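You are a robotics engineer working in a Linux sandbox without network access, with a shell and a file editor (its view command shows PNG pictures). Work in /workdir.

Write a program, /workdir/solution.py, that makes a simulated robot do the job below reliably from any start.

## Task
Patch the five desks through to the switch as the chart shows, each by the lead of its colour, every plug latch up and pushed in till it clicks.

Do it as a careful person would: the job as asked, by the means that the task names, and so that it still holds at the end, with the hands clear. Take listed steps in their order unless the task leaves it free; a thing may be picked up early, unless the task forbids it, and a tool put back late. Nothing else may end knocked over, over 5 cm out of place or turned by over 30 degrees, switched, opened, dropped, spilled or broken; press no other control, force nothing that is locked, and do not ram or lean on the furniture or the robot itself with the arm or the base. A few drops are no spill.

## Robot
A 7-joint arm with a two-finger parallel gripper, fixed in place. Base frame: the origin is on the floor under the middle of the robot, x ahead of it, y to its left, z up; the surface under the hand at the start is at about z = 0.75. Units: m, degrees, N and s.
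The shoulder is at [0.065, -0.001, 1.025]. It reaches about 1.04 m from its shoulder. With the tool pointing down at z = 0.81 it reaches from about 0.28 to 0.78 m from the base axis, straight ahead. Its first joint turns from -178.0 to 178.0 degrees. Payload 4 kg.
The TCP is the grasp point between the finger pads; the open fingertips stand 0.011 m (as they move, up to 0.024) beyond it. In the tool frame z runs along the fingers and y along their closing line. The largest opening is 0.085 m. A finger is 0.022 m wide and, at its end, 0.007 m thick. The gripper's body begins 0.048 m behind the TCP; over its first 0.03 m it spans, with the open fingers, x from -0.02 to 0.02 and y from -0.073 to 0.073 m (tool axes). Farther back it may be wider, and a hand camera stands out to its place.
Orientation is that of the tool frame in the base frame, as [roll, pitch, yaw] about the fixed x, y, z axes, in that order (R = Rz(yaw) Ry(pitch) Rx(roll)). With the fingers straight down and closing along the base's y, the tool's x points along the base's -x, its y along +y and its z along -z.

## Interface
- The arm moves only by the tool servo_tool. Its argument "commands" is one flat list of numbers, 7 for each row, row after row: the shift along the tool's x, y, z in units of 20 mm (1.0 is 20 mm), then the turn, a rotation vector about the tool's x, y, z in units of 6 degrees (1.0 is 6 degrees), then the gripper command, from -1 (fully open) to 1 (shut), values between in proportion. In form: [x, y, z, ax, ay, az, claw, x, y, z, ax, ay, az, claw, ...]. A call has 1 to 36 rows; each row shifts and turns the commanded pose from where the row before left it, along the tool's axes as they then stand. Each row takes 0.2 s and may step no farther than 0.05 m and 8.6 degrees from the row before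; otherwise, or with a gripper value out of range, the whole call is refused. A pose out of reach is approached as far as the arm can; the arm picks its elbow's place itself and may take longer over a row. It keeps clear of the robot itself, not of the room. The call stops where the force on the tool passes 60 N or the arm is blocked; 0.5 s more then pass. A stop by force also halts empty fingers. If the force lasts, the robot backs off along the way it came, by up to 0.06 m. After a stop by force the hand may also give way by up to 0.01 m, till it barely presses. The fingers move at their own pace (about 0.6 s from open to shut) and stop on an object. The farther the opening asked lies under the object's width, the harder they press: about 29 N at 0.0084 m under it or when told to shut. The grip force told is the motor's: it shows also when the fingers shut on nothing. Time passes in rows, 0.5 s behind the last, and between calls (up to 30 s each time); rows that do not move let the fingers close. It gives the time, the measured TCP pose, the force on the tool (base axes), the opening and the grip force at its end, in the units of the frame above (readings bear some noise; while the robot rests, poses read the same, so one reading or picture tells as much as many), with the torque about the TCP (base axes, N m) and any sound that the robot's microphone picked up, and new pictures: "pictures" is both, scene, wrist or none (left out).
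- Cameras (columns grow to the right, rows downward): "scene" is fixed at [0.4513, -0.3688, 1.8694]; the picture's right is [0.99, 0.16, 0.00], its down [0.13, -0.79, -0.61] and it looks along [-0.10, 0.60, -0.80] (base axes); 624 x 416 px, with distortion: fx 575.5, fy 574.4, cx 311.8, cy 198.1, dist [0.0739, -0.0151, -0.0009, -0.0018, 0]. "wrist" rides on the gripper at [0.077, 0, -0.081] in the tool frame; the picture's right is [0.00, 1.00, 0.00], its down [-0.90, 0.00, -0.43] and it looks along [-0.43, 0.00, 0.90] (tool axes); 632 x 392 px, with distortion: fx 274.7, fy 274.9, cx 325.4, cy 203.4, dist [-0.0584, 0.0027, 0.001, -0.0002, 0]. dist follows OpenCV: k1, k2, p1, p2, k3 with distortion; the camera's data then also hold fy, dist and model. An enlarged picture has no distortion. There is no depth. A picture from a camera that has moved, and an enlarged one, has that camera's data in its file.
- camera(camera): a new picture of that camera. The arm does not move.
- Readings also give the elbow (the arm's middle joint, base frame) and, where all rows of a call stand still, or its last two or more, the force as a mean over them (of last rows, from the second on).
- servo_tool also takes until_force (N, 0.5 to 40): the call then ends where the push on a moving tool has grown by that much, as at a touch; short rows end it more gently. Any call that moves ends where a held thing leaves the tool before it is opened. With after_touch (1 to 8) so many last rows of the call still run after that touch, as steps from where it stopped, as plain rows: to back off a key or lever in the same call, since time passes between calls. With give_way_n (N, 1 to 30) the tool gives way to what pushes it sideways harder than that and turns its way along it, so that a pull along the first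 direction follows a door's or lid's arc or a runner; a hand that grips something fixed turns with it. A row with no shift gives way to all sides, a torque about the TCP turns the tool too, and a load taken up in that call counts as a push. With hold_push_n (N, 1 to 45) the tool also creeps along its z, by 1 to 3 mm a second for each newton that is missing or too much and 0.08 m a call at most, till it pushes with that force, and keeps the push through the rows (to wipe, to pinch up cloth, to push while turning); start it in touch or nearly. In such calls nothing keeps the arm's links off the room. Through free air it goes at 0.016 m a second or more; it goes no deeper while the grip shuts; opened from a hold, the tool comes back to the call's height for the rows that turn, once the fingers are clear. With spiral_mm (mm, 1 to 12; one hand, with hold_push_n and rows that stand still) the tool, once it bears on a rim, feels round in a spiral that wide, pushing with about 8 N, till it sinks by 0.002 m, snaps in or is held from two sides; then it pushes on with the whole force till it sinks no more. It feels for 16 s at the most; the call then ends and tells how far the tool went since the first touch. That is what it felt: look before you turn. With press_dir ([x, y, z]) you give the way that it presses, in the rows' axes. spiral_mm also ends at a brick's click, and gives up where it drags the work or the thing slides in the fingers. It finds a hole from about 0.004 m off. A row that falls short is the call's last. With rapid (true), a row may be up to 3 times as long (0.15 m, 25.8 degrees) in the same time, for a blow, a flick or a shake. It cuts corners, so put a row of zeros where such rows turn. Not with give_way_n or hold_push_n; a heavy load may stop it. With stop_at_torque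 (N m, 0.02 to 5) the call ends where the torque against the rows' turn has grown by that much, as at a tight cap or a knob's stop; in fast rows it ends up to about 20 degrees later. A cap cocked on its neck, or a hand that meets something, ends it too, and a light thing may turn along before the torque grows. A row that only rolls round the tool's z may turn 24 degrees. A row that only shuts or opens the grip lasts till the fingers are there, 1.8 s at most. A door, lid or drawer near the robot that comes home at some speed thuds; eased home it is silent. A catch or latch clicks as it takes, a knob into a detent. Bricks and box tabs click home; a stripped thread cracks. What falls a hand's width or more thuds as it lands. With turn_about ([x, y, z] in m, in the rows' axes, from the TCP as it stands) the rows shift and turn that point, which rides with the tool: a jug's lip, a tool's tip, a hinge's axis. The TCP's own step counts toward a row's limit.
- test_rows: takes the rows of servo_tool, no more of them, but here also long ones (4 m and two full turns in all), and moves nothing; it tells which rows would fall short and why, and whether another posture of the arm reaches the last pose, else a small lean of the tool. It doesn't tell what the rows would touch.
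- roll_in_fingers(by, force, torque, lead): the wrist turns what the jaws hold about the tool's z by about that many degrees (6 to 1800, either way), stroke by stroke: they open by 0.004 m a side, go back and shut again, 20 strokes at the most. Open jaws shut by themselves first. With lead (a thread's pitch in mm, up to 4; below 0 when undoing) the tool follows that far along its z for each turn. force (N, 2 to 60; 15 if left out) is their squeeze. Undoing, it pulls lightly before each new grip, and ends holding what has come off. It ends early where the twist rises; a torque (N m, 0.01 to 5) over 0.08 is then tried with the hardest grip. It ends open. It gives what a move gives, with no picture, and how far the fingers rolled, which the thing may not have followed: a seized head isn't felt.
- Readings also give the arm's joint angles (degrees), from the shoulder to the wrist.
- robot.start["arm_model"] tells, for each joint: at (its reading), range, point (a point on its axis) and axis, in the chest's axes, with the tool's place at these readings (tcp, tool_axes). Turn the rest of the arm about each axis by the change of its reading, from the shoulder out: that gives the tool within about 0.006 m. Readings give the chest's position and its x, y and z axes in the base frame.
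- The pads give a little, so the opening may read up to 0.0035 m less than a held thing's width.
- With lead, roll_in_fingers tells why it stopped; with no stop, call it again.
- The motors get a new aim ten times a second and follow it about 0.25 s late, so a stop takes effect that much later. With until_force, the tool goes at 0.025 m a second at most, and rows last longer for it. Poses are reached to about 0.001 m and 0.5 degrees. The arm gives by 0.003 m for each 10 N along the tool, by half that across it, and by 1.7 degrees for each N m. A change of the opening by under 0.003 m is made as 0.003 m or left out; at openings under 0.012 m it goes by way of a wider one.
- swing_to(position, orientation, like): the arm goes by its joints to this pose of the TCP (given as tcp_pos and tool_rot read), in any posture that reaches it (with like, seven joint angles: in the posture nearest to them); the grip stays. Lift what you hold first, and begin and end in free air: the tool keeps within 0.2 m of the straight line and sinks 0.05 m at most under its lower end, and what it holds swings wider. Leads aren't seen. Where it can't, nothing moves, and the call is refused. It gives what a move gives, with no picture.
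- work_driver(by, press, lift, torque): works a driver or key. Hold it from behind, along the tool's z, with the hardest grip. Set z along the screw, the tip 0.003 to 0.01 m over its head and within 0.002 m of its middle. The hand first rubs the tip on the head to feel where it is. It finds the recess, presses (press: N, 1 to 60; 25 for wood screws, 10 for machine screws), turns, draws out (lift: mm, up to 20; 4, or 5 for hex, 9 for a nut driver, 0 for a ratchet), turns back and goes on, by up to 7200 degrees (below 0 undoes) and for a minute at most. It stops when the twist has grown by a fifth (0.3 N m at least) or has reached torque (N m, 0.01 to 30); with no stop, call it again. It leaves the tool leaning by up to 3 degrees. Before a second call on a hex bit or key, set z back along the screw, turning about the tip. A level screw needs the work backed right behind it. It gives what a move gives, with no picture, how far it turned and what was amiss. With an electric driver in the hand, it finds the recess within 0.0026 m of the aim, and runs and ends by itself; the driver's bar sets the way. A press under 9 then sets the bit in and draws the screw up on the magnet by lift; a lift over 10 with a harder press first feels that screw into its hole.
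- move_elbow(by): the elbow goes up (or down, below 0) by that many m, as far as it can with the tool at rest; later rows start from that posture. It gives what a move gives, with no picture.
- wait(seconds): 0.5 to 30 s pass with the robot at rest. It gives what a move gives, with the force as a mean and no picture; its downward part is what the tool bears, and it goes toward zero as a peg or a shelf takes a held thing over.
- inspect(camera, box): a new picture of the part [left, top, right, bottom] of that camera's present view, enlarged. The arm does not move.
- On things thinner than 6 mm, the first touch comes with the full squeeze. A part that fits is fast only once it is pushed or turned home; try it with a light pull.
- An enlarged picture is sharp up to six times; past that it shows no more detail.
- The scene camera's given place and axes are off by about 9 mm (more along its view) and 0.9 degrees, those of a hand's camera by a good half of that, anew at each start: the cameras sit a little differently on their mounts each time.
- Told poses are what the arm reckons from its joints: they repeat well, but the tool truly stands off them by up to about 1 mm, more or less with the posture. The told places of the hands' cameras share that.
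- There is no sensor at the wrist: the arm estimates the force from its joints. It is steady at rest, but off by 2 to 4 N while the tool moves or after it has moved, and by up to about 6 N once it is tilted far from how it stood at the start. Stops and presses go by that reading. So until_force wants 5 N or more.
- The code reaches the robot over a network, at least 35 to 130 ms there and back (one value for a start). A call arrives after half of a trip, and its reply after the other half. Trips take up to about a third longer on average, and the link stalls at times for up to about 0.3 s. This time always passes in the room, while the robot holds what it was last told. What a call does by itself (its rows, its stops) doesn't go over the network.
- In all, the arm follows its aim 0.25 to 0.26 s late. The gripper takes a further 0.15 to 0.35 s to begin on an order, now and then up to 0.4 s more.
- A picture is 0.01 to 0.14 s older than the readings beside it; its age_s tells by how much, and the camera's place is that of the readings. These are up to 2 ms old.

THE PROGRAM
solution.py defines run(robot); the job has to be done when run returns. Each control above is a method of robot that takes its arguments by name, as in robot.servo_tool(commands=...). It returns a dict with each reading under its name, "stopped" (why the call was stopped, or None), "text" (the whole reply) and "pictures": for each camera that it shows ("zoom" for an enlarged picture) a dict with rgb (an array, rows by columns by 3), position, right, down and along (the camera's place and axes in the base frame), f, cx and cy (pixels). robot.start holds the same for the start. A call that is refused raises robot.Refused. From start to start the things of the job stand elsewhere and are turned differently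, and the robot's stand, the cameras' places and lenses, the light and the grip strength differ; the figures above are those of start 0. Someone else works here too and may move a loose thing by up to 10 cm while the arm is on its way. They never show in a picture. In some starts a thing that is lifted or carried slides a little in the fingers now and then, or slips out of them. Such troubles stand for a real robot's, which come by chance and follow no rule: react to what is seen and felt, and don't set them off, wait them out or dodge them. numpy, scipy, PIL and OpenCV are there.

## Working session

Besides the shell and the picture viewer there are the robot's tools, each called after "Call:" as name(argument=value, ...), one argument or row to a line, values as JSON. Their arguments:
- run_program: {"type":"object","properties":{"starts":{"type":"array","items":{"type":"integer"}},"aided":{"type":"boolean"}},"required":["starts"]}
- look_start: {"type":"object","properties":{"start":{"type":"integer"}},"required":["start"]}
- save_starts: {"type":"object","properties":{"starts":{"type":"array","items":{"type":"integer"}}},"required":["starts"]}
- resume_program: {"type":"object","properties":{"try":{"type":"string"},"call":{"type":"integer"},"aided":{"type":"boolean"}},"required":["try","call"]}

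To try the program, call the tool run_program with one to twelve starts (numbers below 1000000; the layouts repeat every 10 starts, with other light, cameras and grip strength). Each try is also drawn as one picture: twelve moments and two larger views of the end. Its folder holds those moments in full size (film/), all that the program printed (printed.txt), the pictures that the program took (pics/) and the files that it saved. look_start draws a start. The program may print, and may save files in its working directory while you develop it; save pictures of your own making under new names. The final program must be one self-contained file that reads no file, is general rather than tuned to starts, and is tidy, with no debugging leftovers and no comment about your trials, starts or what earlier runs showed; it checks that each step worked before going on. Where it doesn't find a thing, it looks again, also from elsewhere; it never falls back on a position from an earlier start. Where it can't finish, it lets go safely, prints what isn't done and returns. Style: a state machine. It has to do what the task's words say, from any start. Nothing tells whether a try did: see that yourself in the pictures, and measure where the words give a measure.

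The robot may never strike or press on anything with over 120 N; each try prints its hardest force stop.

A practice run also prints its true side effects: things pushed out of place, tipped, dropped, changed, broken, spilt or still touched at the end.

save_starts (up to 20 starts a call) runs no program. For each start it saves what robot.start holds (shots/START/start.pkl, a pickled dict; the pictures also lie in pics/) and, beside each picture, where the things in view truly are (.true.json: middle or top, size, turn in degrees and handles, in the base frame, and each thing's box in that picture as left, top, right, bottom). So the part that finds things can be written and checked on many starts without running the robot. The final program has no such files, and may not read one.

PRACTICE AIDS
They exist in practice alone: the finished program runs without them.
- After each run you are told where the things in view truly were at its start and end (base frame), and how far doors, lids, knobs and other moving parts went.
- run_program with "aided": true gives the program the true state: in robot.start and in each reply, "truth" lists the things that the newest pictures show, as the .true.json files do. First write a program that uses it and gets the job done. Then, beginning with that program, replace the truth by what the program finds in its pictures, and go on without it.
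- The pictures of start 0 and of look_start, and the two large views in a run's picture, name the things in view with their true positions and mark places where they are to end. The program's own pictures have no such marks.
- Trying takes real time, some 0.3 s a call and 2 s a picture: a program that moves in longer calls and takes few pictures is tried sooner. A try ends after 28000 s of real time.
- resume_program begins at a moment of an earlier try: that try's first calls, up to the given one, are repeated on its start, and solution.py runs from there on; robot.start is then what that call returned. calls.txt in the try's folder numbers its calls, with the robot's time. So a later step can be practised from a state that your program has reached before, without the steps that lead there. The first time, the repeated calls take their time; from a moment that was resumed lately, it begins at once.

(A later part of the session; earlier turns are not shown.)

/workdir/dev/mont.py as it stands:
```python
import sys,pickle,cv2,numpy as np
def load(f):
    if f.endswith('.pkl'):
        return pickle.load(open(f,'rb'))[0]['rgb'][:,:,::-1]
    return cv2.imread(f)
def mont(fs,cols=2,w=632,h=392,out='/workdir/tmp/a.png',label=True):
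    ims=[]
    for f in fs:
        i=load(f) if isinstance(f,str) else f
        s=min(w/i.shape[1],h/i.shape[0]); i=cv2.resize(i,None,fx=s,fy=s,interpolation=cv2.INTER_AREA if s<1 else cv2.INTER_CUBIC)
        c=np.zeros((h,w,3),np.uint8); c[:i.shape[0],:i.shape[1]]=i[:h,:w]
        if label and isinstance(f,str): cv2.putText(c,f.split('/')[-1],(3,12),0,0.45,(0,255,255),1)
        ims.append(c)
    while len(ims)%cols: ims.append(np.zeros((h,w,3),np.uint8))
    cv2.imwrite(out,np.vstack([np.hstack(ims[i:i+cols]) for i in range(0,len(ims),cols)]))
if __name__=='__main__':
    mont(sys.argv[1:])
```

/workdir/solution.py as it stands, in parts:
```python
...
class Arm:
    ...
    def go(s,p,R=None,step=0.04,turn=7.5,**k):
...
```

```bash
mkdir -p /workdir/src; cd /workdir/src; cat > a_head.py <<'EOF'
"""Patch five desks through to a switch as the patch chart shows.

The wrist camera finds the two boxes, calibrates its own mount on their jacks and labels, and
reads the chart.  Then, plug by plug: look, grip from above, carry, measure plug and jack in one
picture, push till the latch clicks, let go.  `Job` is the state machine.
"""
import math
from collections import Counter
from dataclasses import dataclass, field

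import cv2
import numpy as np
from scipy import ndimage
from scipy.optimize import least_squares
from scipy.spatial.transform import Rotation

MM = 0.001
UP = np.array([0.0, 0.0, 1.0])
TABLE_Z = 0.75

# The boxes.  Heights are above the table.
PORTS, PITCH = 6, 38 * MM
BOX_WIDTH, BOX_DEPTH, BOX_HEIGHT = 254 * MM, 96 * MM, 60 * MM
JACK_HEIGHT, FRAME_HEIGHT = 30 * MM, 30.9 * MM
FRAME_SIZE, LABEL_SIZE, LABEL_BACK = (19.2 * MM, 18.9 * MM), (33.4 * MM, 22.5 * MM), 15.1 * MM

# A plug, from the middle of its coloured boot: x toward the nose, z toward the latch.
BOOT = np.array([12.2, 7.0, 6.0]) * MM
NOSE = np.array([30.2, 5.85, 4.05]) * MM
TAIL = -22.4 * MM
SEATED = 15.3 * MM

# The hand.
FULL_GAP = 85 * MM
TIP = 24.5 * MM
SHOULDER = np.array([0.065, 0.0, 1.025])


def unit(v):
    return np.asarray(v, float) / np.linalg.norm(v)


def wrap(degrees):
    return (degrees + 180) % 360 - 180


def bearing(v):
    return math.degrees(math.atan2(v[1], v[0]))


def level_axes(heading):
    """Columns: ahead, left and up, for a heading in degrees."""
    return Rotation.from_euler("z", heading, degrees=True).as_matrix()


def tool_axes(heading, lean=0.0):
    """Fingers down, or leaning ahead; they close across the heading and the camera is behind."""
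    return Rotation.from_euler("yz", [180 - lean, heading], degrees=True).as_matrix()


def rectangle(middle, a, b):
    return np.array([middle - a - b, middle + a - b, middle + a + b, middle - a + b])


EOF
cat > b_arm.py <<'EOF'
class Arm:
    """Absolute moves on top of the robot's relative rows."""

    def __init__(self, robot):
        self.robot = robot
        self.claw = -1.0
        self.heard = ""
        self.note(robot.start)
        self.aim_here()

    def note(self, reply):
        self.pos = np.array(reply["tcp_pos"], float)
        self.axes = Rotation.from_euler("xyz", reply["tool_rot"], degrees=True).as_matrix()
        self.force = np.array(reply["contact_force"], float)
        self.gap = reply["finger_gap"]
        self.joints = reply["joint angles"]
        self.stopped = reply["stopped"]
        self.heard += str(reply.get("heard") or "")

    def aim_here(self):
        self.aim, self.aim_axes = self.pos.copy(), self.axes.copy()

    @property
    def heading(self):
        return bearing(self.aim_axes[:, 1]) - 90

    @property
    def lean(self):
        z = self.aim_axes[:, 2]
        return math.degrees(math.atan2(z @ level_axes(self.heading)[:, 0], -z[2]))

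    @property
    def winding(self):
        """The last joint's angle, as it would be with the elbow straight up."""
        nominal = self.heading - bearing(self.aim - SHOULDER) + 180
        return self.joints[6] + wrap(nominal - self.joints[6])

    def follow(self, poses, rest=1, **options):
        """Runs through the poses, one row each.  True if nothing stopped the move."""
        while poses:
            batch, poses = poses[:34], poses[34:]
            rows, pos, axes = [], self.aim, self.aim_axes
            for to, to_axes in batch:
                turn = Rotation.from_matrix(axes.T @ to_axes).as_rotvec(degrees=True)
                rows += [*(axes.T @ (to - pos) / 0.02), *(turn / 6), self.claw]
                pos, axes = to, to_axes
            if not poses:
                rows += [0, 0, 0, 0, 0, 0, self.claw] * rest
            self.note(self.robot.servo_tool(commands=[float(r) for r in rows], **options))
            if self.stopped and "row's line" in self.stopped:
                way = unit(pos - self.aim)
                self.aim = self.aim + way * ((self.pos - self.aim) @ way)
                return False
            if self.stopped:
                self.aim_here()
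                return False
            self.aim, self.aim_axes = pos.copy(), axes.copy()
        if np.linalg.norm(self.force) < 6:
            # The commanded pose isn't reported; unloaded readings scatter round it.
            slip = Rotation.from_matrix(self.aim_axes.T @ self.axes).as_rotvec()
            self.aim = self.aim + 0.3 * (self.pos - self.aim)
            self.aim_axes = self.aim_axes @ Rotation.from_rotvec(0.3 * slip).as_matrix()
        return True

    def line(self, to, axes=None, step=0.03, **options):
        """A straight move, with at most a small turn."""
        axes = self.aim_axes if axes is None else axes
        turn = Rotation.from_matrix(self.aim_axes.T @ axes).as_rotvec()
        n = max(1, math.ceil(np.linalg.norm(to - self.aim) / step),
                math.ceil(math.degrees(np.linalg.norm(turn)) / 5))
        return self.follow([(self.aim + (to - self.aim) * s,
                             self.aim_axes @ Rotation.from_rotvec(turn * s).as_matrix())
                            for s in np.arange(1, n + 1) / n], **options)

    def travel(self, to, heading, lean=0.0, winding=None, step=0.04, spin=7.5):
        """A move with any turn.  Of the ways round, it takes the one that ends nearest to
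        `winding`; left out, the shortest that the last joint allows."""
        swing = wrap(bearing(to - SHOULDER) - bearing(self.aim - SHOULDER))
        turns = wrap(heading - self.heading) + np.array([-360, 0, 360])
        ends = self.winding + turns - swing
        if winding is None:
            turn = turns[np.argmin(np.abs(turns) + 1000 * (np.abs(ends) > 205))]
        else:
            turn = turns[np.argmin(np.abs(ends - winding))]
        tilt = lean - self.lean
        n = max(1, math.ceil(np.linalg.norm(to - self.aim) / step), math.ceil(math.hypot(turn, tilt) / spin))
        return self.follow([(self.aim + (to - self.aim) * s, tool_axes(self.heading + turn * s, self.lean + tilt * s))
                            for s in np.arange(1, n + 1) / n], rest=2)

    def rise_to(self, z, step=0.03):
        return self.aim[2] >= z or self.line(np.append(self.aim[:2], z), step=step, rest=0)

    def touch(self, way, force=6.0):
        """Moves along `way` till it meets something.  True if it did."""
        return not self.line(self.aim + way, step=4 * MM, rest=0, until_force=force)

    def open_to(self, gap):
        claw = 1 - 2 * gap / FULL_GAP
        if claw != self.claw:
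            self.claw = claw
            self.follow([(self.aim, self.aim_axes)], rest=0)

    def press(self, way, force, rows, **options):
        """Pushes along `way` (base axes) with a steady force."""
        self.follow([(self.aim, self.aim_axes)] * rows, rest=0, hold_push_n=force,
                    press_dir=[float(v) for v in self.aim_axes.T @ way], **options)
        self.aim_here()

    def raise_elbow(self):
        try:
            self.note(self.robot.move_elbow(by=0.3))
        except self.robot.Refused:
            pass


EOF
cat > c_cam.py <<'EOF'
class View:
    """An undistorted picture with its camera; `mount` corrects the camera's told place."""

    def __init__(self, picture, mount):
        self.picture = picture
        self.rgb = np.asarray(picture["rgb"], np.float32)
        told = np.column_stack([picture["right"], picture["down"], picture["along"]])
        self.told = np.array(picture["position"], float), told
        self.f, self.centre = picture["f"], np.array([picture["cx"], picture["cy"]])
        self.remount(mount)

    def remount(self, mount):
        pos, axes = self.told
        self.pos, self.axes = pos + axes @ mount[:3], axes @ Rotation.from_rotvec(mount[3:]).as_matrix()

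    def project(self, points):
        local = (np.asarray(points) - self.pos) @ self.axes
        return self.centre + self.f * local[..., :2] / np.maximum(local[..., 2:], 1e-3)

    def shows(self, points, margin=0):
        pixels = self.project(points)
        return ((pixels >= margin) & (pixels <= np.array(self.rgb.shape[1::-1]) - 1 - margin)).all(-1)

    def rays(self, pixels):
        flat = (np.asarray(pixels, float) - self.centre) / self.f
        return np.concatenate([flat, np.ones_like(flat[..., :1])], -1) @ self.axes.T

    def on_level(self, pixels, z):
        rays = self.rays(pixels)
        return self.pos + rays * (z - self.pos[2]) / np.minimum(rays[..., 2:], -1e-3)

    def sample(self, points, image=None):
        """The picture's values at a grid of points; zero where they lie outside it."""
        pixels = self.project(points).astype(np.float32)
        return cv2.remap(self.rgb if image is None else image, pixels[..., 0], pixels[..., 1], cv2.INTER_LINEAR)


def grid(origin, across, xs, down, ys):
    return origin + np.asarray(xs)[None, :, None] * across + np.asarray(ys)[:, None, None] * down


class Eye:
    """The wrist camera."""

    def __init__(self, robot, arm):
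        self.robot, self.arm = robot, arm
        self.mount = np.zeros(6)
        first = robot.start["pictures"]["wrist"]
        told = View(first, self.mount)
        self.offset, self.turn = arm.axes.T @ (told.pos - arm.pos), arm.axes.T @ told.axes
        self.f, self.centre, self.k1 = told.f, told.centre, first.get("dist", [0])[0]
        self.size = np.array(told.rgb.shape[1::-1])

    def shoot(self, points=None, margin=6):
        """A picture, enlarged to just hold the points."""
        corner, span = np.zeros(2), self.size
        if points is not None:
            pos, axes = self.arm.pos + self.arm.axes @ self.offset, self.arm.axes @ self.turn
            local = (np.reshape(points, (-1, 3)) - pos) @ axes - self.mount[:3]
            local = local @ Rotation.from_rotvec(self.mount[3:]).as_matrix()
            flat = np.clip(local[:, :2] / np.maximum(local[:, 2:], 1e-3), -1.4, 1.4)
            pixels = self.centre + self.f * flat * (1 + self.k1 * (flat ** 2).sum(1, keepdims=True))
            low, high = pixels.min(0) - margin, pixels.max(0) + margin
            span = self.size * np.clip(((high - low) / self.size).max(), 1 / 6, 1)
            corner = np.clip((low + high - span) / 2, 0, self.size - span)
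        reply = self.robot.inspect(camera="wrist", box=[int(v) for v in (*corner, *(corner + span))])
        return View(reply["pictures"]["zoom"], self.mount)

    def face(self, point, heading, lean, distance, slant=15.0):
        """Stands the camera `distance` from the point, seeing it `slant` degrees ahead of the fingers' line."""
        sight = tool_axes(heading, lean + slant)[:, 2]
        return self.arm.travel(point - sight * distance - tool_axes(heading, lean) @ self.offset, heading, lean)


EOF
cat > d_box.py <<'EOF'
def edge_between(profiles, steps):
    """Where each profile falls most steeply."""
    fall = -np.diff(profiles, axis=-1)
    weight = np.clip(fall - 0.4 * fall.max(-1, keepdims=True), 0, None) ** 2 + 1e-12
    return (weight * (steps[1:] + steps[:-1]) / 2).sum(-1) / weight.sum(-1)


def sharpen_quad(grey, quad):
    """Moves the sides of a bright quadrilateral onto its edges, finer than a pixel."""
    along, steps, sides = np.linspace(0.18, 0.82, 15), np.linspace(-2.5, 2.5, 21), []
    for a, b in zip(quad, np.roll(quad, -1, 0)):
        out = unit([b[1] - a[1], a[0] - b[0]])
        out *= np.sign(out @ (a - quad.mean(0)))
        at = grid(a, out, steps, b - a, along)
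        shift = edge_between(ndimage.map_coordinates(grey, [at[..., 1], at[..., 0]], order=1, mode="nearest"), steps)
        slope, first = np.polyfit(along, shift, 1)
        sides.append(np.cross([*(a + first * out), 1], [*(b + (first + slope) * out), 1]))
    corners = np.cross(np.roll(sides, 1, 0), sides)
    return corners[:, :2] / corners[:, 2:]


def bright_quads(view):
    """Bright four-sided patches on a darker ground, such as labels and jack frames."""
    grey = cv2.GaussianBlur(view.rgb.mean(2), (0, 0), 0.7)
    found = []
    for level in np.geomspace(16, 220, 20):
        outlines, tree = cv2.findContours((grey > level).astype(np.uint8), cv2.RETR_CCOMP, cv2.CHAIN_APPROX_SIMPLE)
        for k, outline in enumerate(outlines):
            area = cv2.contourArea(outline)
            if tree[0][k][3] >= 0 or not 80 < area < 30000:
                continue
            hull = cv2.convexHull(outline)
            if len(hull) < 4 or area < 0.8 * cv2.contourArea(hull):
                continue
            quad = cv2.approxPolyN(hull, 4).reshape(-1, 2).astype(np.float32)
            if len(quad) != 4 or cv2.contourArea(hull) < 0.88 * cv2.contourArea(quad):
                continue
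            if quad.min() < 3 or (quad.max(0) > np.array(grey.shape[::-1]) - 4).any():
                continue
            if np.linalg.norm(quad - np.roll(quad, 1, 0), axis=1).min() < 5:
                continue
            if not any(np.abs(quad[:, None] - old).max(2).min(1).max() < 3 for old in found):
                found.append(sharpen_quad(grey, sharpen_quad(grey, quad.astype(float))))
    return found


@dataclass(eq=False)
class Box:
    """A row of jacks.  `foot` is the middle of its front's lower edge; plugs go in along `heading`."""
    foot: np.ndarray
    heading: float
    names: list = field(default_factory=list)

    @property
    def axes(self):
        return level_axes(self.heading)

    def port(self, index, height=JACK_HEIGHT, back=0.0):
        return self.foot + self.axes @ [back, ((PORTS - 1) / 2 - index) * PITCH, height]

    def marks(self):
        """The corners of its jack frames and labels."""
        ahead, left, _ = self.axes.T
        frames = [rectangle(self.port(i, FRAME_HEIGHT), left * FRAME_SIZE[0] / 2, UP * FRAME_SIZE[1] / 2)
                  for i in range(PORTS)]
        labels = [rectangle(self.port(i, BOX_HEIGHT, LABEL_BACK), left * LABEL_SIZE[0] / 2, ahead * LABEL_SIZE[1] / 2)
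                  for i in range(PORTS)]
        return np.array(frames + labels)

    def corners(self):
        ahead, left, _ = self.axes.T
        base = rectangle(self.foot + ahead * BOX_DEPTH / 2, ahead * BOX_DEPTH / 2, left * BOX_WIDTH / 2)
        return np.vstack([base, base + UP * BOX_HEIGHT])

    def distance(self, points):
        """From its outline, seen from above; below zero inside."""
        local = (np.asarray(points) - self.foot) @ self.axes
        return np.maximum(np.abs(local[..., 0] - BOX_DEPTH / 2) - BOX_DEPTH / 2, np.abs(local[..., 1]) - BOX_WIDTH / 2)


def find_boxes(view):
    """Rows of six labels at the height of a box's lid."""
    spots = []
    for quad in bright_quads(view):
        corners = view.on_level(quad, TABLE_Z + BOX_HEIGHT)
        sides = np.sort(np.linalg.norm(corners - np.roll(corners, 1, 0), axis=1))
        fits = np.abs(sides / np.repeat(LABEL_SIZE[::-1], 2) - 1).max() < 0.25
        if fits and all(np.linalg.norm(corners.mean(0) - s) > 10 * MM for s in spots):
            spots.append(corners.mean(0))
    boxes = []
    for a in spots:
        for b in spots:
            if abs(np.linalg.norm(b - a) / (PITCH * (PORTS - 1)) - 1) > 0.08 or np.cross(b - a, a)[2] < 0:
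                continue
            gaps = np.linalg.norm(np.linspace(a, b, PORTS)[:, None] - np.array(spots), axis=2).min(1)
            if (gaps < 5 * MM).sum() >= PORTS - 1:
                heading = bearing(b - a) + 90
                boxes.append(Box((a + b) / 2 - level_axes(heading) @ [LABEL_BACK, 0, BOX_HEIGHT], heading))
    return boxes


def calibrate(views, boxes, mount):
    """Fits the camera's mount and the boxes' places to the frames and labels in the views.
    Returns the mount, the boxes, the marks seen on each box and the typical miss in pixels."""
    def unpack(x):
        return [Box(np.array([*x[7 + 3 * k:9 + 3 * k], x[6]]), math.degrees(x[9 + 3 * k])) for k in range(len(boxes))]

    def predict(x):
        marks = np.concatenate([box.marks() for box in unpack(x)])
        for view, _ in views:
            view.remount(x[:6])
        return [view.project(marks) for view, _ in views]

    def match(x, tolerance):
        pairs = []
        for k, ((view, quads), marks) in enumerate(zip(views, predict(x))):
            if not quads:
                continue
            seen = np.array([np.roll(q, r, 0) for quad in quads for q in (quad, quad[::-1]) for r in range(4)])
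            for j, mark in enumerate(marks):
                size = np.linalg.norm(mark[0] - mark[2])
                shift = (seen - mark).mean(1, keepdims=True)
                shape = np.abs(seen - mark - shift).max((1, 2)) / size
                miss = np.linalg.norm(shift[:, 0], axis=1) / size + shape + 10 * (shape > 0.07)
                if miss.min() < tolerance:
                    pairs.append((k, j, seen[miss.argmin()]))
        return pairs

    def misses(x, pairs):
        marks = predict(x)
        return np.concatenate([(marks[k][j] - quad).ravel() for k, j, quad in pairs] + [np.zeros(0)])

    def residuals(x, pairs):
        return np.concatenate([misses(x, pairs) / 3, x[:3] / (8 * MM), x[3:6] / 0.015, [(x[6] - TABLE_Z) / MM]])

    x = np.array([*mount, boxes[0].foot[2]] + [v for b in boxes for v in (*b.foot[:2], math.radians(b.heading))])
    for tolerance in (0.5, 0.3, 0.15):
        pairs = match(x, tolerance)
        x = least_squares(residuals, x, args=(pairs,), loss="soft_l1", x_scale=MM, max_nfev=25).x
    counts = Counter(j // (2 * PORTS) for _, j, _ in pairs)
    miss = np.median(np.abs(misses(x, pairs))) if pairs else math.inf
    return x[:6], unpack(x), [counts[k] for k in range(len(boxes))], miss


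EOF
cat > ../dev/hook.py <<'EOF'

# ---------------------------------------------------------------- development only
import pickle, time
class Spy:
    def __init__(s, robot):
        s._r = robot; s.start = robot.start; s.Refused = robot.Refused; s.n = 0; s.truth = robot.start.get('truth'); s.log = open('log.pkl', 'wb'); s.last = robot.start; s.tag=''
    def __getattr__(s, name):
        def call(**k):
            rep = getattr(s._r, name)(**k); s.n += 1
            if 'tcp_pos' in rep: s.last = rep
            if rep.get('pictures') and 'truth' in rep: s.truth = rep['truth']
            pickle.dump((s.n, name, k, s.tag, {a: b for a, b in rep.items() if a != 'text'}), s.log); s.log.flush()
            if rep['stopped'] and 'as much as was asked' not in rep['stopped']: print(f'   [{s.n}] STOP', rep['stopped'][:110])
            if rep.get('heard'): print(f'   [{s.n}] heard', rep['heard'], rep.get('contact_force'))
            return rep
        return call
EOF
cat > ../dev/e6.py <<'EOF'
def run(robot):
    robot=Spy(robot);arm=Arm(robot);eye=Eye(robot,arm)
    arm.open_to(0.024);print(arm.joints);arm.raise_elbow();print(arm.joints,arm.pos-arm.aim)
    az=bearing(arm.pos-SHOULDER);boxes=[]
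    for a in sorted([-45,-15,15,45,75,105],key=lambda a:abs(a-az)):
        eye.face(SHOULDER*[1,1,0]+level_axes(a)@[0.60,0,0.81],a-10,15,0.38)
        v=eye.shoot();new=find_boxes(v);print(a,arm.joints,new)
        for b in new:
            if all(np.linalg.norm(b.foot-o.foot)>0.1 for o in boxes):boxes.append(b)
        if len(boxes)>=2:break
    boxes.sort(key=lambda b:-bearing(b.foot))
    views=[(v,bright_quads(v))]
    mid=(boxes[0].foot+boxes[1].foot)/2
    for tgt,h,l,d in [(0,-5,25,.27),(0,-50,10,.30),(1,-60,10,.30),(1,-15,-5,.28),(1,-15,40,.26),(0,-10,40,.26),(0,-5,-5,.28)]:
        b=boxes[tgt];eye.face(b.foot+UP*0.045,b.heading+h,l,d)
        v=eye.shoot(b.marks(),20);views.append((v,bright_quads(v)));t=time.time()
        eye.mount,boxes,cnt,miss=calibrate(views,boxes,eye.mount)
        print(arm.joints,np.round(eye.mount[:3]*1e3,1),np.round(np.degrees(eye.mount[3:]),2),[(np.round(b.foot,4).tolist(),round(b.heading,2)) for b in boxes],cnt,round(miss,2),round(time.time()-t,1))
    pickle.dump((eye.mount,[(b.foot,b.heading) for b in boxes]),open('cal.pkl','wb'))
    mid=(boxes[0].foot+boxes[1].foot)/2;h=boxes[0].heading;A=level_axes(h)
    eye.face(mid+A@[0.17,0,0.13],h,45,0.42,18);print(arm.pos,arm.joints)
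    eye.shoot(rectangle(mid+A@[0.17,0,0.13],A@[0,0.2,0],A@[0.06,0,0.12]))
    arm.travel(mid+A@[-0.21,0,0.33],h);print(arm.pos,arm.joints)
    eye.shoot()
    for s in(-1,1): eye.shoot(rectangle(mid+A@[-0.17,s*0.18,0],A@[0,0.2,0],A@[0.17,0,0]))
    for t in robot.truth or []:
        if 'plug' in t['name']: print(t['name'],np.round((np.array(t['centre'])-mid)@A,3),round(wrap(t['yaw']+90-h)),round(min(b.distance(t['centre']) for b in boxes),3))
EOF
cd ..; cat src/[a-d]_*.py dev/hook.py dev/e6.py > solution.py
```

```text
(no output)
```

Call:
run_program(
  starts=[2,4,7,9],
  aided=true,
)

```text
start 2: the program ran to its end; ended at 40 s after 28 calls; force stops 0; side effects: none; picture: runs/007_start2/film.png
truly, at the start (base frame, m): yellow patch lead middle [0.67, 0.162, 0.754]; yellow plug middle [0.581, 0.294, 0.756], turned 24.0 degrees; yellow plug middle [0.604, 0.31, 0.756], turned 33.0 degrees; blue patch lead middle [0.578, 0.153, 0.754]; blue plug middle [0.431, 0.199, 0.756], turned 56.0 degrees; blue plug middle [0.437, 0.244, 0.756], turned 63.0 degrees; red patch lead middle [0.224, 0.513, 0.755]; red plug middle [0.362, 0.427, 0.756], turned -112.0 degrees; red plug middle [0.378, 0.467, 0.757], turned -115.0 degrees; green patch lead middle [0.252, 0.547, 0.753]; green plug middle [0.269, 0.382, 0.756], turned -164.0 degrees; green plug middle [0.337, 0.407, 0.758], turned -161.0 degrees; orange patch lead middle [0.163, 0.35, 0.752]; orange plug middle [0.294, 0.256, 0.756], turned -118.0 degrees; orange plug middle [0.314, 0.293, 0.756], turned -118.0 degrees
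truly, at the end (base frame, m): yellow patch lead middle [0.67, 0.162, 0.754]; yellow plug middle [0.581, 0.294, 0.756], turned 24.0 degrees; yellow plug middle [0.604, 0.31, 0.756], turned 33.0 degrees; blue patch lead middle [0.578, 0.153, 0.754]; blue plug middle [0.431, 0.199, 0.756], turned 56.0 degrees; blue plug middle [0.437, 0.244, 0.756], turned 63.0 degrees; red patch lead middle [0.224, 0.513, 0.755]; red plug middle [0.362, 0.427, 0.756], turned -112.0 degrees; red plug middle [0.378, 0.467, 0.757], turned -115.0 degrees; green patch lead middle [0.252, 0.547, 0.753]; green plug middle [0.269, 0.382, 0.756], turned -164.0 degrees; green plug middle [0.337, 0.407, 0.758], turned -161.0 degrees; orange patch lead middle [0.163, 0.35, 0.752]; orange plug middle [0.294, 0.256, 0.756], turned -118.0 degrees; orange plug middle [0.314, 0.293, 0.756], turned -118.0 degrees
[-47.0, 36.6, -90.0, 82.7, 36.9, 95.8, 141.2]
[-25.8, 15.2, -36.5, 83.4, 9.0, 84.3, 169.3] [ 1.7e-04 -4.0e-05  1.7e-04]
15 [-7.2, 21.2, -38.3, 80.7, 20.1, 69.1, 152.5] [Box(foot=array([0.62667059, 0.32139432, 0.75      ]), heading=45.39558552160941, names=[])]
-15 [-30.3, 19.6, -27.7, 80.6, 15.1, 68.2, 156.2] []
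45 [16.4, 23.9, -49.3, 80.5, 26.0, 71.1, 148.2] [Box(foot=array([0.41181931, 0.5348308 , 0.75      ]), heading=45.37532236661312, names=[]), Box(foot=array([0.63135804, 0.31826164, 0.75      ]), heading=45.39427673295942, names=[])]
[37.5, 31.7, -39.9, 94.2, 46.0, 46.1, 122.5] [ 0.5 -8.   3.8] [0.02 0.16 0.3 ] [([0.4059, 0.5294, 0.7501], 45.05), ([0.6183, 0.3172, 0.7501], 45.07)] [18, 6] 0.1 0.1
[52.0, 45.3, -30.7, 53.1, 31.3, 84.6, 98.0] [-2.8 -7.2  5.2] [-0.08  0.18  0.37] [([0.4094, 0.5282, 0.7501], 44.99), ([0.6215, 0.3157, 0.7501], 45.03)] [30, 6] 0.12 0.1
[22.9, 43.5, -29.3, 56.2, 28.7, 80.1, 117.0] [-3.1 -7.3  5.3] [-0.11  0.23  0.33] [([0.4095, 0.5282, 0.7501], 45.05), ([0.6216, 0.316, 0.7501], 45.05)] [30, 12] 0.12 0.1
[28.0, 67.1, -33.7, 5.8, 32.2, 111.8, 175.3] [-3.1 -7.1  5.2] [-0.1   0.22  0.34] [([0.4095, 0.5282, 0.7503], 45.04), ([0.6216, 0.3159, 0.7503], 45.0)] [30, 19] 0.14 0.1
[-16.5, 45.0, -74.1, 120.3, 102.8, 46.7, 89.7] [-2.8 -6.8  5.3] [-0.05  0.16  0.41] [([0.4096, 0.5283, 0.7501], 44.94), ([0.6217, 0.3158, 0.7501], 44.93)] [30, 31] 0.18 0.1
[31.1, 46.6, -69.6, 112.9, 96.1, 68.9, 68.1] [-2.6 -6.6  5.3] [-0.03  0.12  0.41] [([0.4097, 0.5283, 0.7502], 44.92), ([0.6218, 0.3159, 0.7502], 44.91)] [42, 31] 0.19 0.1
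[52.8, 68.6, -70.0, 7.1, 65.8, 113.2, 157.9] [-2.7 -6.5  5.2] [-0.01  0.12  0.41] [([0.4097, 0.5282, 0.7503], 44.92), ([0.6218, 0.3158, 0.7503], 44.91)] [48, 31] 0.18 0.1
[0.4499 0.3594 1.0676] [-19.0, 41.9, -99.6, 113.4, 84.3, 54.0, 112.3]
[0.3658 0.276  1.0802] [-4.2, 43.5, -95.9, 82.7, 44.0, 99.2, 139.5]
yellow plug [-0.044 -0.137  0.006] 69 0.044
yellow plug [-0.017 -0.142  0.006] 78 0.017
blue plug [-0.217 -0.098  0.006] 101 0.217
blue plug [-0.181 -0.07   0.006] 108 0.181
red plug [-0.105  0.112  0.006] -67 0.105
red plug [-0.066  0.129  0.007] -70 0.066
green plug [-0.203  0.146  0.006] -119 0.203
green plug [-0.137  0.116  0.008] -116 0.137
orange plug [-0.274  0.039  0.006] -73 0.274
orange plug [-0.234  0.051  0.006] -73 0.234

start 4: the program ran to its end; ended at 40 s after 28 calls; force stops 0; side effects: none; picture: runs/007_start4/film.png
truly, at the start (base frame, m): yellow patch lead middle [0.635, 0.203, 0.753]; yellow plug middle [0.49, 0.276, 0.756], turned 56.0 degrees; yellow plug middle [0.514, 0.311, 0.756], turned 56.0 degrees; blue patch lead middle [0.571, 0.059, 0.753]; blue plug middle [0.461, 0.178, 0.756], turned 35.0 degrees; blue plug middle [0.495, 0.202, 0.756], turned 35.0 degrees; red patch lead middle [0.252, 0.555, 0.753]; red plug middle [0.362, 0.436, 0.756], turned -130.0 degrees; red plug middle [0.389, 0.468, 0.756], turned -130.0 degrees; green patch lead middle [0.301, 0.451, 0.753]; green plug middle [0.39, 0.334, 0.756], turned -159.0 degrees; green plug middle [0.429, 0.349, 0.756], turned -159.0 degrees; orange patch lead middle [0.232, 0.377, 0.753]; orange plug middle [0.34, 0.257, 0.756], turned -130.0 degrees; orange plug middle [0.367, 0.289, 0.756], turned -130.0 degrees
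truly, at the end (base frame, m): yellow patch lead middle [0.635, 0.203, 0.753]; yellow plug middle [0.49, 0.276, 0.756], turned 56.0 degrees; yellow plug middle [0.514, 0.311, 0.756], turned 56.0 degrees; blue patch lead middle [0.571, 0.059, 0.753]; blue plug middle [0.461, 0.178, 0.756], turned 35.0 degrees; blue plug middle [0.495, 0.202, 0.756], turned 35.0 degrees; red patch lead middle [0.252, 0.555, 0.753]; red plug middle [0.362, 0.436, 0.756], turned -130.0 degrees; red plug middle [0.389, 0.468, 0.756], turned -130.0 degrees; green patch lead middle [0.301, 0.451, 0.753]; green plug middle [0.39, 0.334, 0.756], turned -159.0 degrees; green plug middle [0.429, 0.349, 0.756], turned -159.0 degrees; orange patch lead middle [0.232, 0.377, 0.753]; orange plug middle [0.34, 0.257, 0.756], turned -130.0 degrees; orange plug middle [0.367, 0.289, 0.756], turned -130.0 degrees
[98.1, 9.3, -1.2, 84.6, 0.2, 86.1, 80.7]
[98.1, 9.3, -1.2, 84.6, 0.2, 86.1, 80.7] [-2.1e-04  1.4e-04  7.0e-05]
105 [82.1, 20.2, -37.8, 82.0, 19.2, 68.3, 153.3] []
75 [59.0, 19.0, -27.1, 81.4, 14.1, 68.0, 157.6] [Box(foot=array([0.40515687, 0.53012248, 0.75      ]), heading=44.83545381540317, names=[])]
45 [37.7, 17.7, -14.8, 81.6, 9.3, 67.1, 161.0] [Box(foot=array([0.40752926, 0.53379547, 0.75      ]), heading=44.71339417360809, names=[]), Box(foot=array([0.61922517, 0.31993562, 0.75      ]), heading=44.67422812858668, names=[])]
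[57.0, 25.6, -10.5, 96.4, 25.2, 38.0, 137.0] [ 0.1 -2.6  0.5] [-0.18 -0.1  -0.21] [([0.4069, 0.5311, 0.75], 45.04), ([0.6188, 0.3189, 0.75], 45.01)] [18, 6] 0.1 0.1
[62.9, 42.5, -3.5, 53.3, 12.1, 81.1, 108.1] [-4.  -2.8  0.9] [-0.29 -0.14 -0.15] [([0.4101, 0.5284, 0.75], 44.96), ([0.6218, 0.3158, 0.75], 44.94)] [30, 6] 0.11 0.1
[34.9, 40.0, -0.8, 57.7, 8.5, 75.8, 127.8] [-4.1 -3.   0.8] [-0.35 -0.12 -0.21] [([0.4101, 0.5283, 0.7501], 45.04), ([0.6225, 0.3159, 0.7501], 45.04)] [30, 12] 0.12 0.1
[28.3, 66.7, -23.0, 6.0, 21.8, 111.6, 175.7] [-4.2 -2.8  0.6] [-0.33 -0.13 -0.2 ] [([0.4101, 0.5282, 0.7502], 45.02), ([0.6224, 0.3158, 0.7502], 44.99)] [30, 18] 0.13 0.1
[44.3, 21.5, 16.8, 122.2, 46.4, -5.1, 128.7] [-4.5 -3.2  0.7] [-0.34 -0.06 -0.24] [([0.41, 0.528, 0.7501], 45.08), ([0.6221, 0.3159, 0.7501], 45.1)] [30, 30] 0.21 0.1
[97.6, 27.5, 31.7, 115.2, 52.7, 13.5, 91.6] [-4.6 -3.4  0.6] [-0.39 -0.05 -0.23] [([0.41, 0.5281, 0.7501], 45.1), ([0.622, 0.3158, 0.7501], 45.1)] [42, 30] 0.21 0.1
[54.3, 66.4, -17.7, 6.6, 15.6, 111.7, 161.9] [-4.5 -3.2  0.5] [-0.38 -0.07 -0.23] [([0.41, 0.528, 0.7502], 45.07), ([0.622, 0.3158, 0.7502], 45.09)] [48, 30] 0.22 0.1
[0.4506 0.3596 1.0676] [-3.3, 9.9, -50.8, 113.9, 29.2, 15.8, 155.2]
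[0.366  0.2762 1.08  ] [3.0, 22.4, -57.6, 83.1, 18.9, 84.6, 164.0]
yellow plug [-0.122 -0.085  0.006] 101 0.121
yellow plug [-0.08  -0.077  0.006] 101 0.08
blue plug [-0.212 -0.133  0.006] 80 0.211
blue plug [-0.171 -0.14   0.006] 80 0.17
red plug [-0.099  0.119  0.006] -85 0.099
red plug [-0.057  0.122  0.006] -85 0.057
green plug [-0.151  0.027  0.006] -114 0.151
green plug [-0.113  0.01   0.006] -114 0.113
orange plug [-0.241  0.008  0.006] -85 0.241
orange plug [-0.199  0.012  0.006] -85 0.199

start 7: the program ran to its end; ended at 36 s after 26 calls; force stops 0; side effects: none; picture: runs/007_start7/film.png
truly, at the start (base frame, m): yellow patch lead middle [0.537, 0.365, 0.753]; yellow plug middle [0.403, 0.443, 0.756], turned 65.0 degrees; yellow plug middle [0.421, 0.481, 0.756], turned 65.0 degrees; blue patch lead middle [0.356, 0.221, 0.753]; blue plug middle [0.247, 0.341, 0.756], turned 35.0 degrees; blue plug middle [0.282, 0.365, 0.756], turned 35.0 degrees; red patch lead middle [0.162, 0.746, 0.753]; red plug middle [0.233, 0.607, 0.756], turned -156.0 degrees; red plug middle [0.272, 0.624, 0.756], turned -156.0 degrees; green patch lead middle [0.148, 0.579, 0.753]; green plug middle [0.229, 0.439, 0.756], turned -142.0 degrees; green plug middle [0.262, 0.465, 0.756], turned -142.0 degrees; orange patch lead middle [0.001, 0.623, 0.753]; orange plug middle [0.082, 0.483, 0.756], turned -143.0 degrees; orange plug middle [0.115, 0.509, 0.756], turned -143.0 degrees
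truly, at the end (base frame, m): yellow patch lead middle [0.537, 0.365, 0.753]; yellow plug middle [0.403, 0.443, 0.756], turned 65.0 degrees; yellow plug middle [0.421, 0.481, 0.756], turned 65.0 degrees; blue patch lead middle [0.356, 0.221, 0.753]; blue plug middle [0.247, 0.341, 0.756], turned 35.0 degrees; blue plug middle [0.282, 0.365, 0.756], turned 35.0 degrees; red patch lead middle [0.162, 0.746, 0.753]; red plug middle [0.233, 0.607, 0.756], turned -156.0 degrees; red plug middle [0.272, 0.624, 0.756], turned -156.0 degrees; green patch lead middle [0.148, 0.579, 0.753]; green plug middle [0.229, 0.439, 0.756], turned -142.0 degrees; green plug middle [0.262, 0.465, 0.756], turned -142.0 degrees; orange patch lead middle [0.001, 0.623, 0.753]; orange plug middle [0.082, 0.483, 0.756], turned -143.0 degrees; orange plug middle [0.115, 0.509, 0.756], turned -143.0 degrees
[96.7, 9.2, -0.8, 87.2, 0.1, 83.6, 82.5]
[96.7, 9.2, -0.8, 87.2, 0.1, 83.6, 82.5] [ 0.e+00 -7.e-05  3.e-05]
105 [84.6, 19.2, -32.5, 81.9, 16.4, 68.5, 153.1] [Box(foot=array([0.2755193 , 0.66718396, 0.75      ]), heading=45.13649655562958, names=[])]
75 [59.8, 17.5, -24.1, 82.9, 12.4, 67.3, 157.3] [Box(foot=array([0.4853662 , 0.45221082, 0.75      ]), heading=45.058944547203076, names=[]), Box(foot=array([0.27197218, 0.66554713, 0.75      ]), heading=45.01060124761447, names=[])]
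[77.5, 36.4, -8.4, 77.2, 28.5, 51.5, 120.1] [0.  0.8 3.9] [-0.23  0.38 -0.03] [([0.2705, 0.67, 0.75], 44.99), ([0.4825, 0.4581, 0.75], 45.13)] [18, 6] 0.14 0.1
[79.4, 68.9, -102.8, 2.3, 112.5, 110.5, 95.8] [-0.2 -0.7  2.1] [-0.22  0.61 -0.17] [([0.2681, 0.669, 0.75], 45.23), ([0.4808, 0.4575, 0.75], 45.35)] [26, 6] 0.12 0.1
[29.3, 60.1, -83.1, 56.4, 71.3, 103.0, 79.9] [-0.  -0.7  2.1] [-0.2   0.57 -0.04] [([0.268, 0.6691, 0.75], 45.06), ([0.48, 0.4568, 0.75], 45.08)] [26, 12] 0.12 0.1
[34.9, 67.9, -84.7, 25.3, 72.5, 112.0, 146.9] [ 0.4 -1.3  2.4] [-0.24  0.56 -0.08] [([0.2679, 0.6694, 0.7495], 45.09), ([0.4802, 0.4571, 0.7495], 45.08)] [26, 18] 0.16 0.1
[12.6, 58.7, -88.7, 119.3, 102.2, 82.9, 74.0] [ 0.2 -1.2  2. ] [-0.26  0.57 -0.07] [([0.2677, 0.6692, 0.75], 45.08), ([0.4802, 0.4572, 0.75], 45.11)] [26, 30] 0.2 0.1
[57.5, 63.1, -78.0, 90.1, 100.6, 92.7, 70.0] [ 0.2 -1.2  2. ] [-0.26  0.58 -0.07] [([0.2677, 0.6692, 0.75], 45.1), ([0.4802, 0.4572, 0.75], 45.1)] [38, 30] 0.18 0.1
[70.7, 70.0, -82.1, 8.1, 81.4, 106.3, 140.6] [ 0.6 -1.7  2.3] [-0.32  0.56 -0.06] [([0.2679, 0.6695, 0.7497], 45.09), ([0.4801, 0.4574, 0.7497], 45.1)] [50, 30] 0.27 0.1
[0.29   0.4831 1.0515] [23.6, 48.5, -97.2, 115.8, 99.9, 85.3, 79.0]
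[0.2103 0.4047 1.0612] [26.3, 50.2, -101.9, 85.2, 54.1, 101.7, 105.2]
yellow plug [-0.065 -0.106  0.006] 110 0.065
yellow plug [-0.025 -0.091  0.006] 110 0.025
blue plug [-0.247 -0.067  0.006] 80 0.247
blue plug [-0.205 -0.075  0.006] 80 0.205
red plug [-0.069  0.131  0.006] -111 0.069
red plug [-0.029  0.115  0.006] -111 0.029
green plug [-0.19   0.015  0.006] -97 0.19
green plug [-0.149  0.01   0.006] -97 0.149
orange plug [-0.263  0.15   0.006] -98 0.263
orange plug [-0.221  0.145  0.006] -98 0.221

start 9: the program ran to its end; ended at 31 s after 24 calls; force stops 0; side effects: none; picture: runs/007_start9/film.png
truly, at the start (base frame, m): yellow patch lead middle [0.625, -0.08, 0.753]; yellow plug middle [0.57, 0.064, 0.756], turned 28.0 degrees; yellow plug middle [0.608, 0.084, 0.756], turned 28.0 degrees; blue patch lead middle [0.35, -0.108, 0.75]; blue plug middle [0.407, 0.044, 0.756], turned -28.0 degrees; blue plug middle [0.444, 0.024, 0.756], turned -28.0 degrees; red patch lead middle [0.64, 0.338, 0.753]; red plug middle [0.607, 0.187, 0.756], turned 161.0 degrees; red plug middle [0.647, 0.174, 0.756], turned 161.0 degrees; green patch lead middle [0.503, 0.298, 0.753]; green plug middle [0.499, 0.136, 0.756], turned -174.0 degrees; green plug middle [0.541, 0.141, 0.756], turned -174.0 degrees; orange patch lead middle [0.421, 0.335, 0.753]; orange plug middle [0.419, 0.174, 0.756], turned -173.0 degrees; orange plug middle [0.461, 0.179, 0.756], turned -173.0 degrees
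truly, at the end (base frame, m): yellow patch lead middle [0.625, -0.08, 0.753]; yellow plug middle [0.57, 0.064, 0.756], turned 28.0 degrees; yellow plug middle [0.608, 0.084, 0.756], turned 28.0 degrees; blue patch lead middle [0.35, -0.108, 0.75]; blue plug middle [0.407, 0.044, 0.756], turned -28.0 degrees; blue plug middle [0.444, 0.024, 0.756], turned -28.0 degrees; red patch lead middle [0.64, 0.338, 0.753]; red plug middle [0.607, 0.187, 0.756], turned 161.0 degrees; red plug middle [0.647, 0.174, 0.756], turned 161.0 degrees; green patch lead middle [0.503, 0.298, 0.753]; green plug middle [0.499, 0.136, 0.756], turned -174.0 degrees; green plug middle [0.541, 0.141, 0.756], turned -174.0 degrees; orange patch lead middle [0.421, 0.335, 0.753]; orange plug middle [0.419, 0.174, 0.756], turned -173.0 degrees; orange plug middle [0.461, 0.179, 0.756], turned -173.0 degrees
[-32.4, 24.2, -67.1, 84.2, 22.4, 86.3, 145.9]
[-23.2, 18.1, -48.8, 84.4, 13.8, 83.8, 154.4] [-2.3e-04 -4.0e-05 -2.0e-04]
15 [-12.5, 23.5, -47.5, 80.4, 25.0, 70.5, 148.9] [Box(foot=array([0.65306495, 0.22734207, 0.75      ]), heading=0.3152531886251353, names=[]), Box(foot=array([ 0.65459099, -0.06546894,  0.75      ]), heading=0.3516779237034058, names=[])]
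[9.7, 31.4, -33.5, 92.3, 45.2, 49.5, 111.9] [-3.7  5.  -1.3] [-1.08  0.53  0.34] [([0.6687, 0.232, 0.75], 0.08), ([0.6677, -0.0674, 0.75], 0.13)] [18, 6] 0.25 0.1
[20.1, 50.1, -25.6, 41.7, 29.1, 90.5, 93.2] [-4.2  1.2 -6.9] [-0.86  0.9   0.22] [([0.6611, 0.2339, 0.75], 0.28), ([0.6612, -0.0663, 0.75], 0.38)] [24, 6] 0.24 0.1
[-11.5, 38.2, -25.0, 64.7, 24.9, 76.8, 107.4] [-4.8  1.1 -6.8] [-0.88  1.02  0.23] [([0.6611, 0.2339, 0.75], 0.31), ([0.6612, -0.0654, 0.75], 0.36)] [24, 12] 0.24 0.1
[-15.2, 56.6, -34.1, 32.8, 26.6, 99.7, 162.5] [-3.1  2.2 -6.6] [-0.8   0.71  0.3 ] [([0.6618, 0.2339, 0.7503], 0.13), ([0.6614, -0.0663, 0.7503], -0.04)] [24, 18] 0.46 0.1
[-16.1, 19.9, -22.6, 125.6, 99.7, 19.2, 68.8] [-5.   2.5 -7.3] [-0.67  1.07  0.08] [([0.6609, 0.2338, 0.7505], 0.46), ([0.6611, -0.0654, 0.7505], 0.44)] [24, 30] 0.34 0.1
[20.1, 32.6, -32.5, 107.1, 78.1, 49.6, 67.7] [-5.9  3.  -7.3] [-0.52  1.26 -0.04] [([0.6608, 0.2342, 0.7503], 0.72), ([0.661, -0.0654, 0.7503], 0.63)] [36, 30] 0.54 0.1
[19.4, 69.7, -85.3, 2.2, 82.3, 114.2, 153.0] [-5.4  4.  -7.2] [-0.41  1.17 -0.1 ] [([0.6609, 0.2339, 0.7507], 0.62), ([0.6612, -0.0656, 0.7507], 0.65)] [42, 30] 0.5 0.1
[0.5712 0.0824 1.0696] [-41.7, 52.7, -109.8, 114.1, 92.7, 81.7, 98.3]
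[0.4518 0.0817 1.0814] [-34.7, 47.5, -103.1, 84.5, 47.6, 103.4, 120.5]
yellow plug [-0.091 -0.019  0.005] 117 0.09
yellow plug [-0.053  0.     0.005] 117 0.052
blue plug [-0.254 -0.037  0.005] 61 0.253
blue plug [-0.218 -0.058  0.005] 61 0.216
red plug [-0.053  0.103  0.005] -110 0.054
red plug [-0.013  0.09   0.005] -110 0.015
green plug [-0.161  0.054  0.005] -85 0.16
green plug [-0.119  0.058  0.005] -85 0.118
orange plug [-0.241  0.092  0.005] -84 0.239
orange plug [-0.199  0.097  0.005] -84 0.197
```

```bash
cd /workdir; ls runs
```

```text
002_start0
003_start0
004_start0
005_start0
006_start0
007_start2
007_start4
007_start7
007_start9
```

```bash
cd /workdir/dev; cat > lib.py <<'EOF'
import glob,pickle,sys,time,json
sys.path.insert(0,'/workdir/dev')
from mont import mont
for f in sorted(glob.glob('/workdir/src/*.py')): exec(compile(open(f).read(),f,'exec'))
def log(run):
    out=[];f=open(f'/workdir/runs/{run}/log.pkl','rb')
    while True:
        try: out.append(pickle.load(f))
        except Exception: return out
def pics(run):
    L=log(run);out=[];last=None
    for n,name,k,tag,rep in L:
        if 'tcp_pos' in rep:last=rep
        for c,p in (rep.get('pictures') or {}).items(): out.append(dict(n=n,tag=tag,pic=p,rep=last,truth=rep.get('truth')))
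    return out
def cal(run):
    d=pickle.load(open(f'/workdir/runs/{run}/cal.pkl','rb'));return d[0],[Box(*x) for x in d[1]]
def bgr(a): return np.clip(a,0,255).astype(np.uint8)[:,:,::-1].copy()
EOF
python3 - <<'EOF'
exec(open('lib.py').read())
ims=[]
for r in ['007_start2','007_start4','007_start9']:
    P=pics(r);ims+=[bgr(P[-4]['pic']['rgb']),bgr(P[-3]['pic']['rgb']),bgr(P[-1]['pic']['rgb'])]
r='007_start4';P=pics(r);m,B=cal(r)
for k,b in ((-5,B[0]),(-8,B[1]),(-5,B[0])):
    v=View(P[k]['pic'],m);im=bgr(v.rgb*2)
    for u in v.project(b.corners()):cv2.circle(im,tuple(int(round(x)) for x in u),2,(0,0,255),-1)
    ims.append(im)
mont(ims,3,560,348)
EOF
```

```text
(no output)
```

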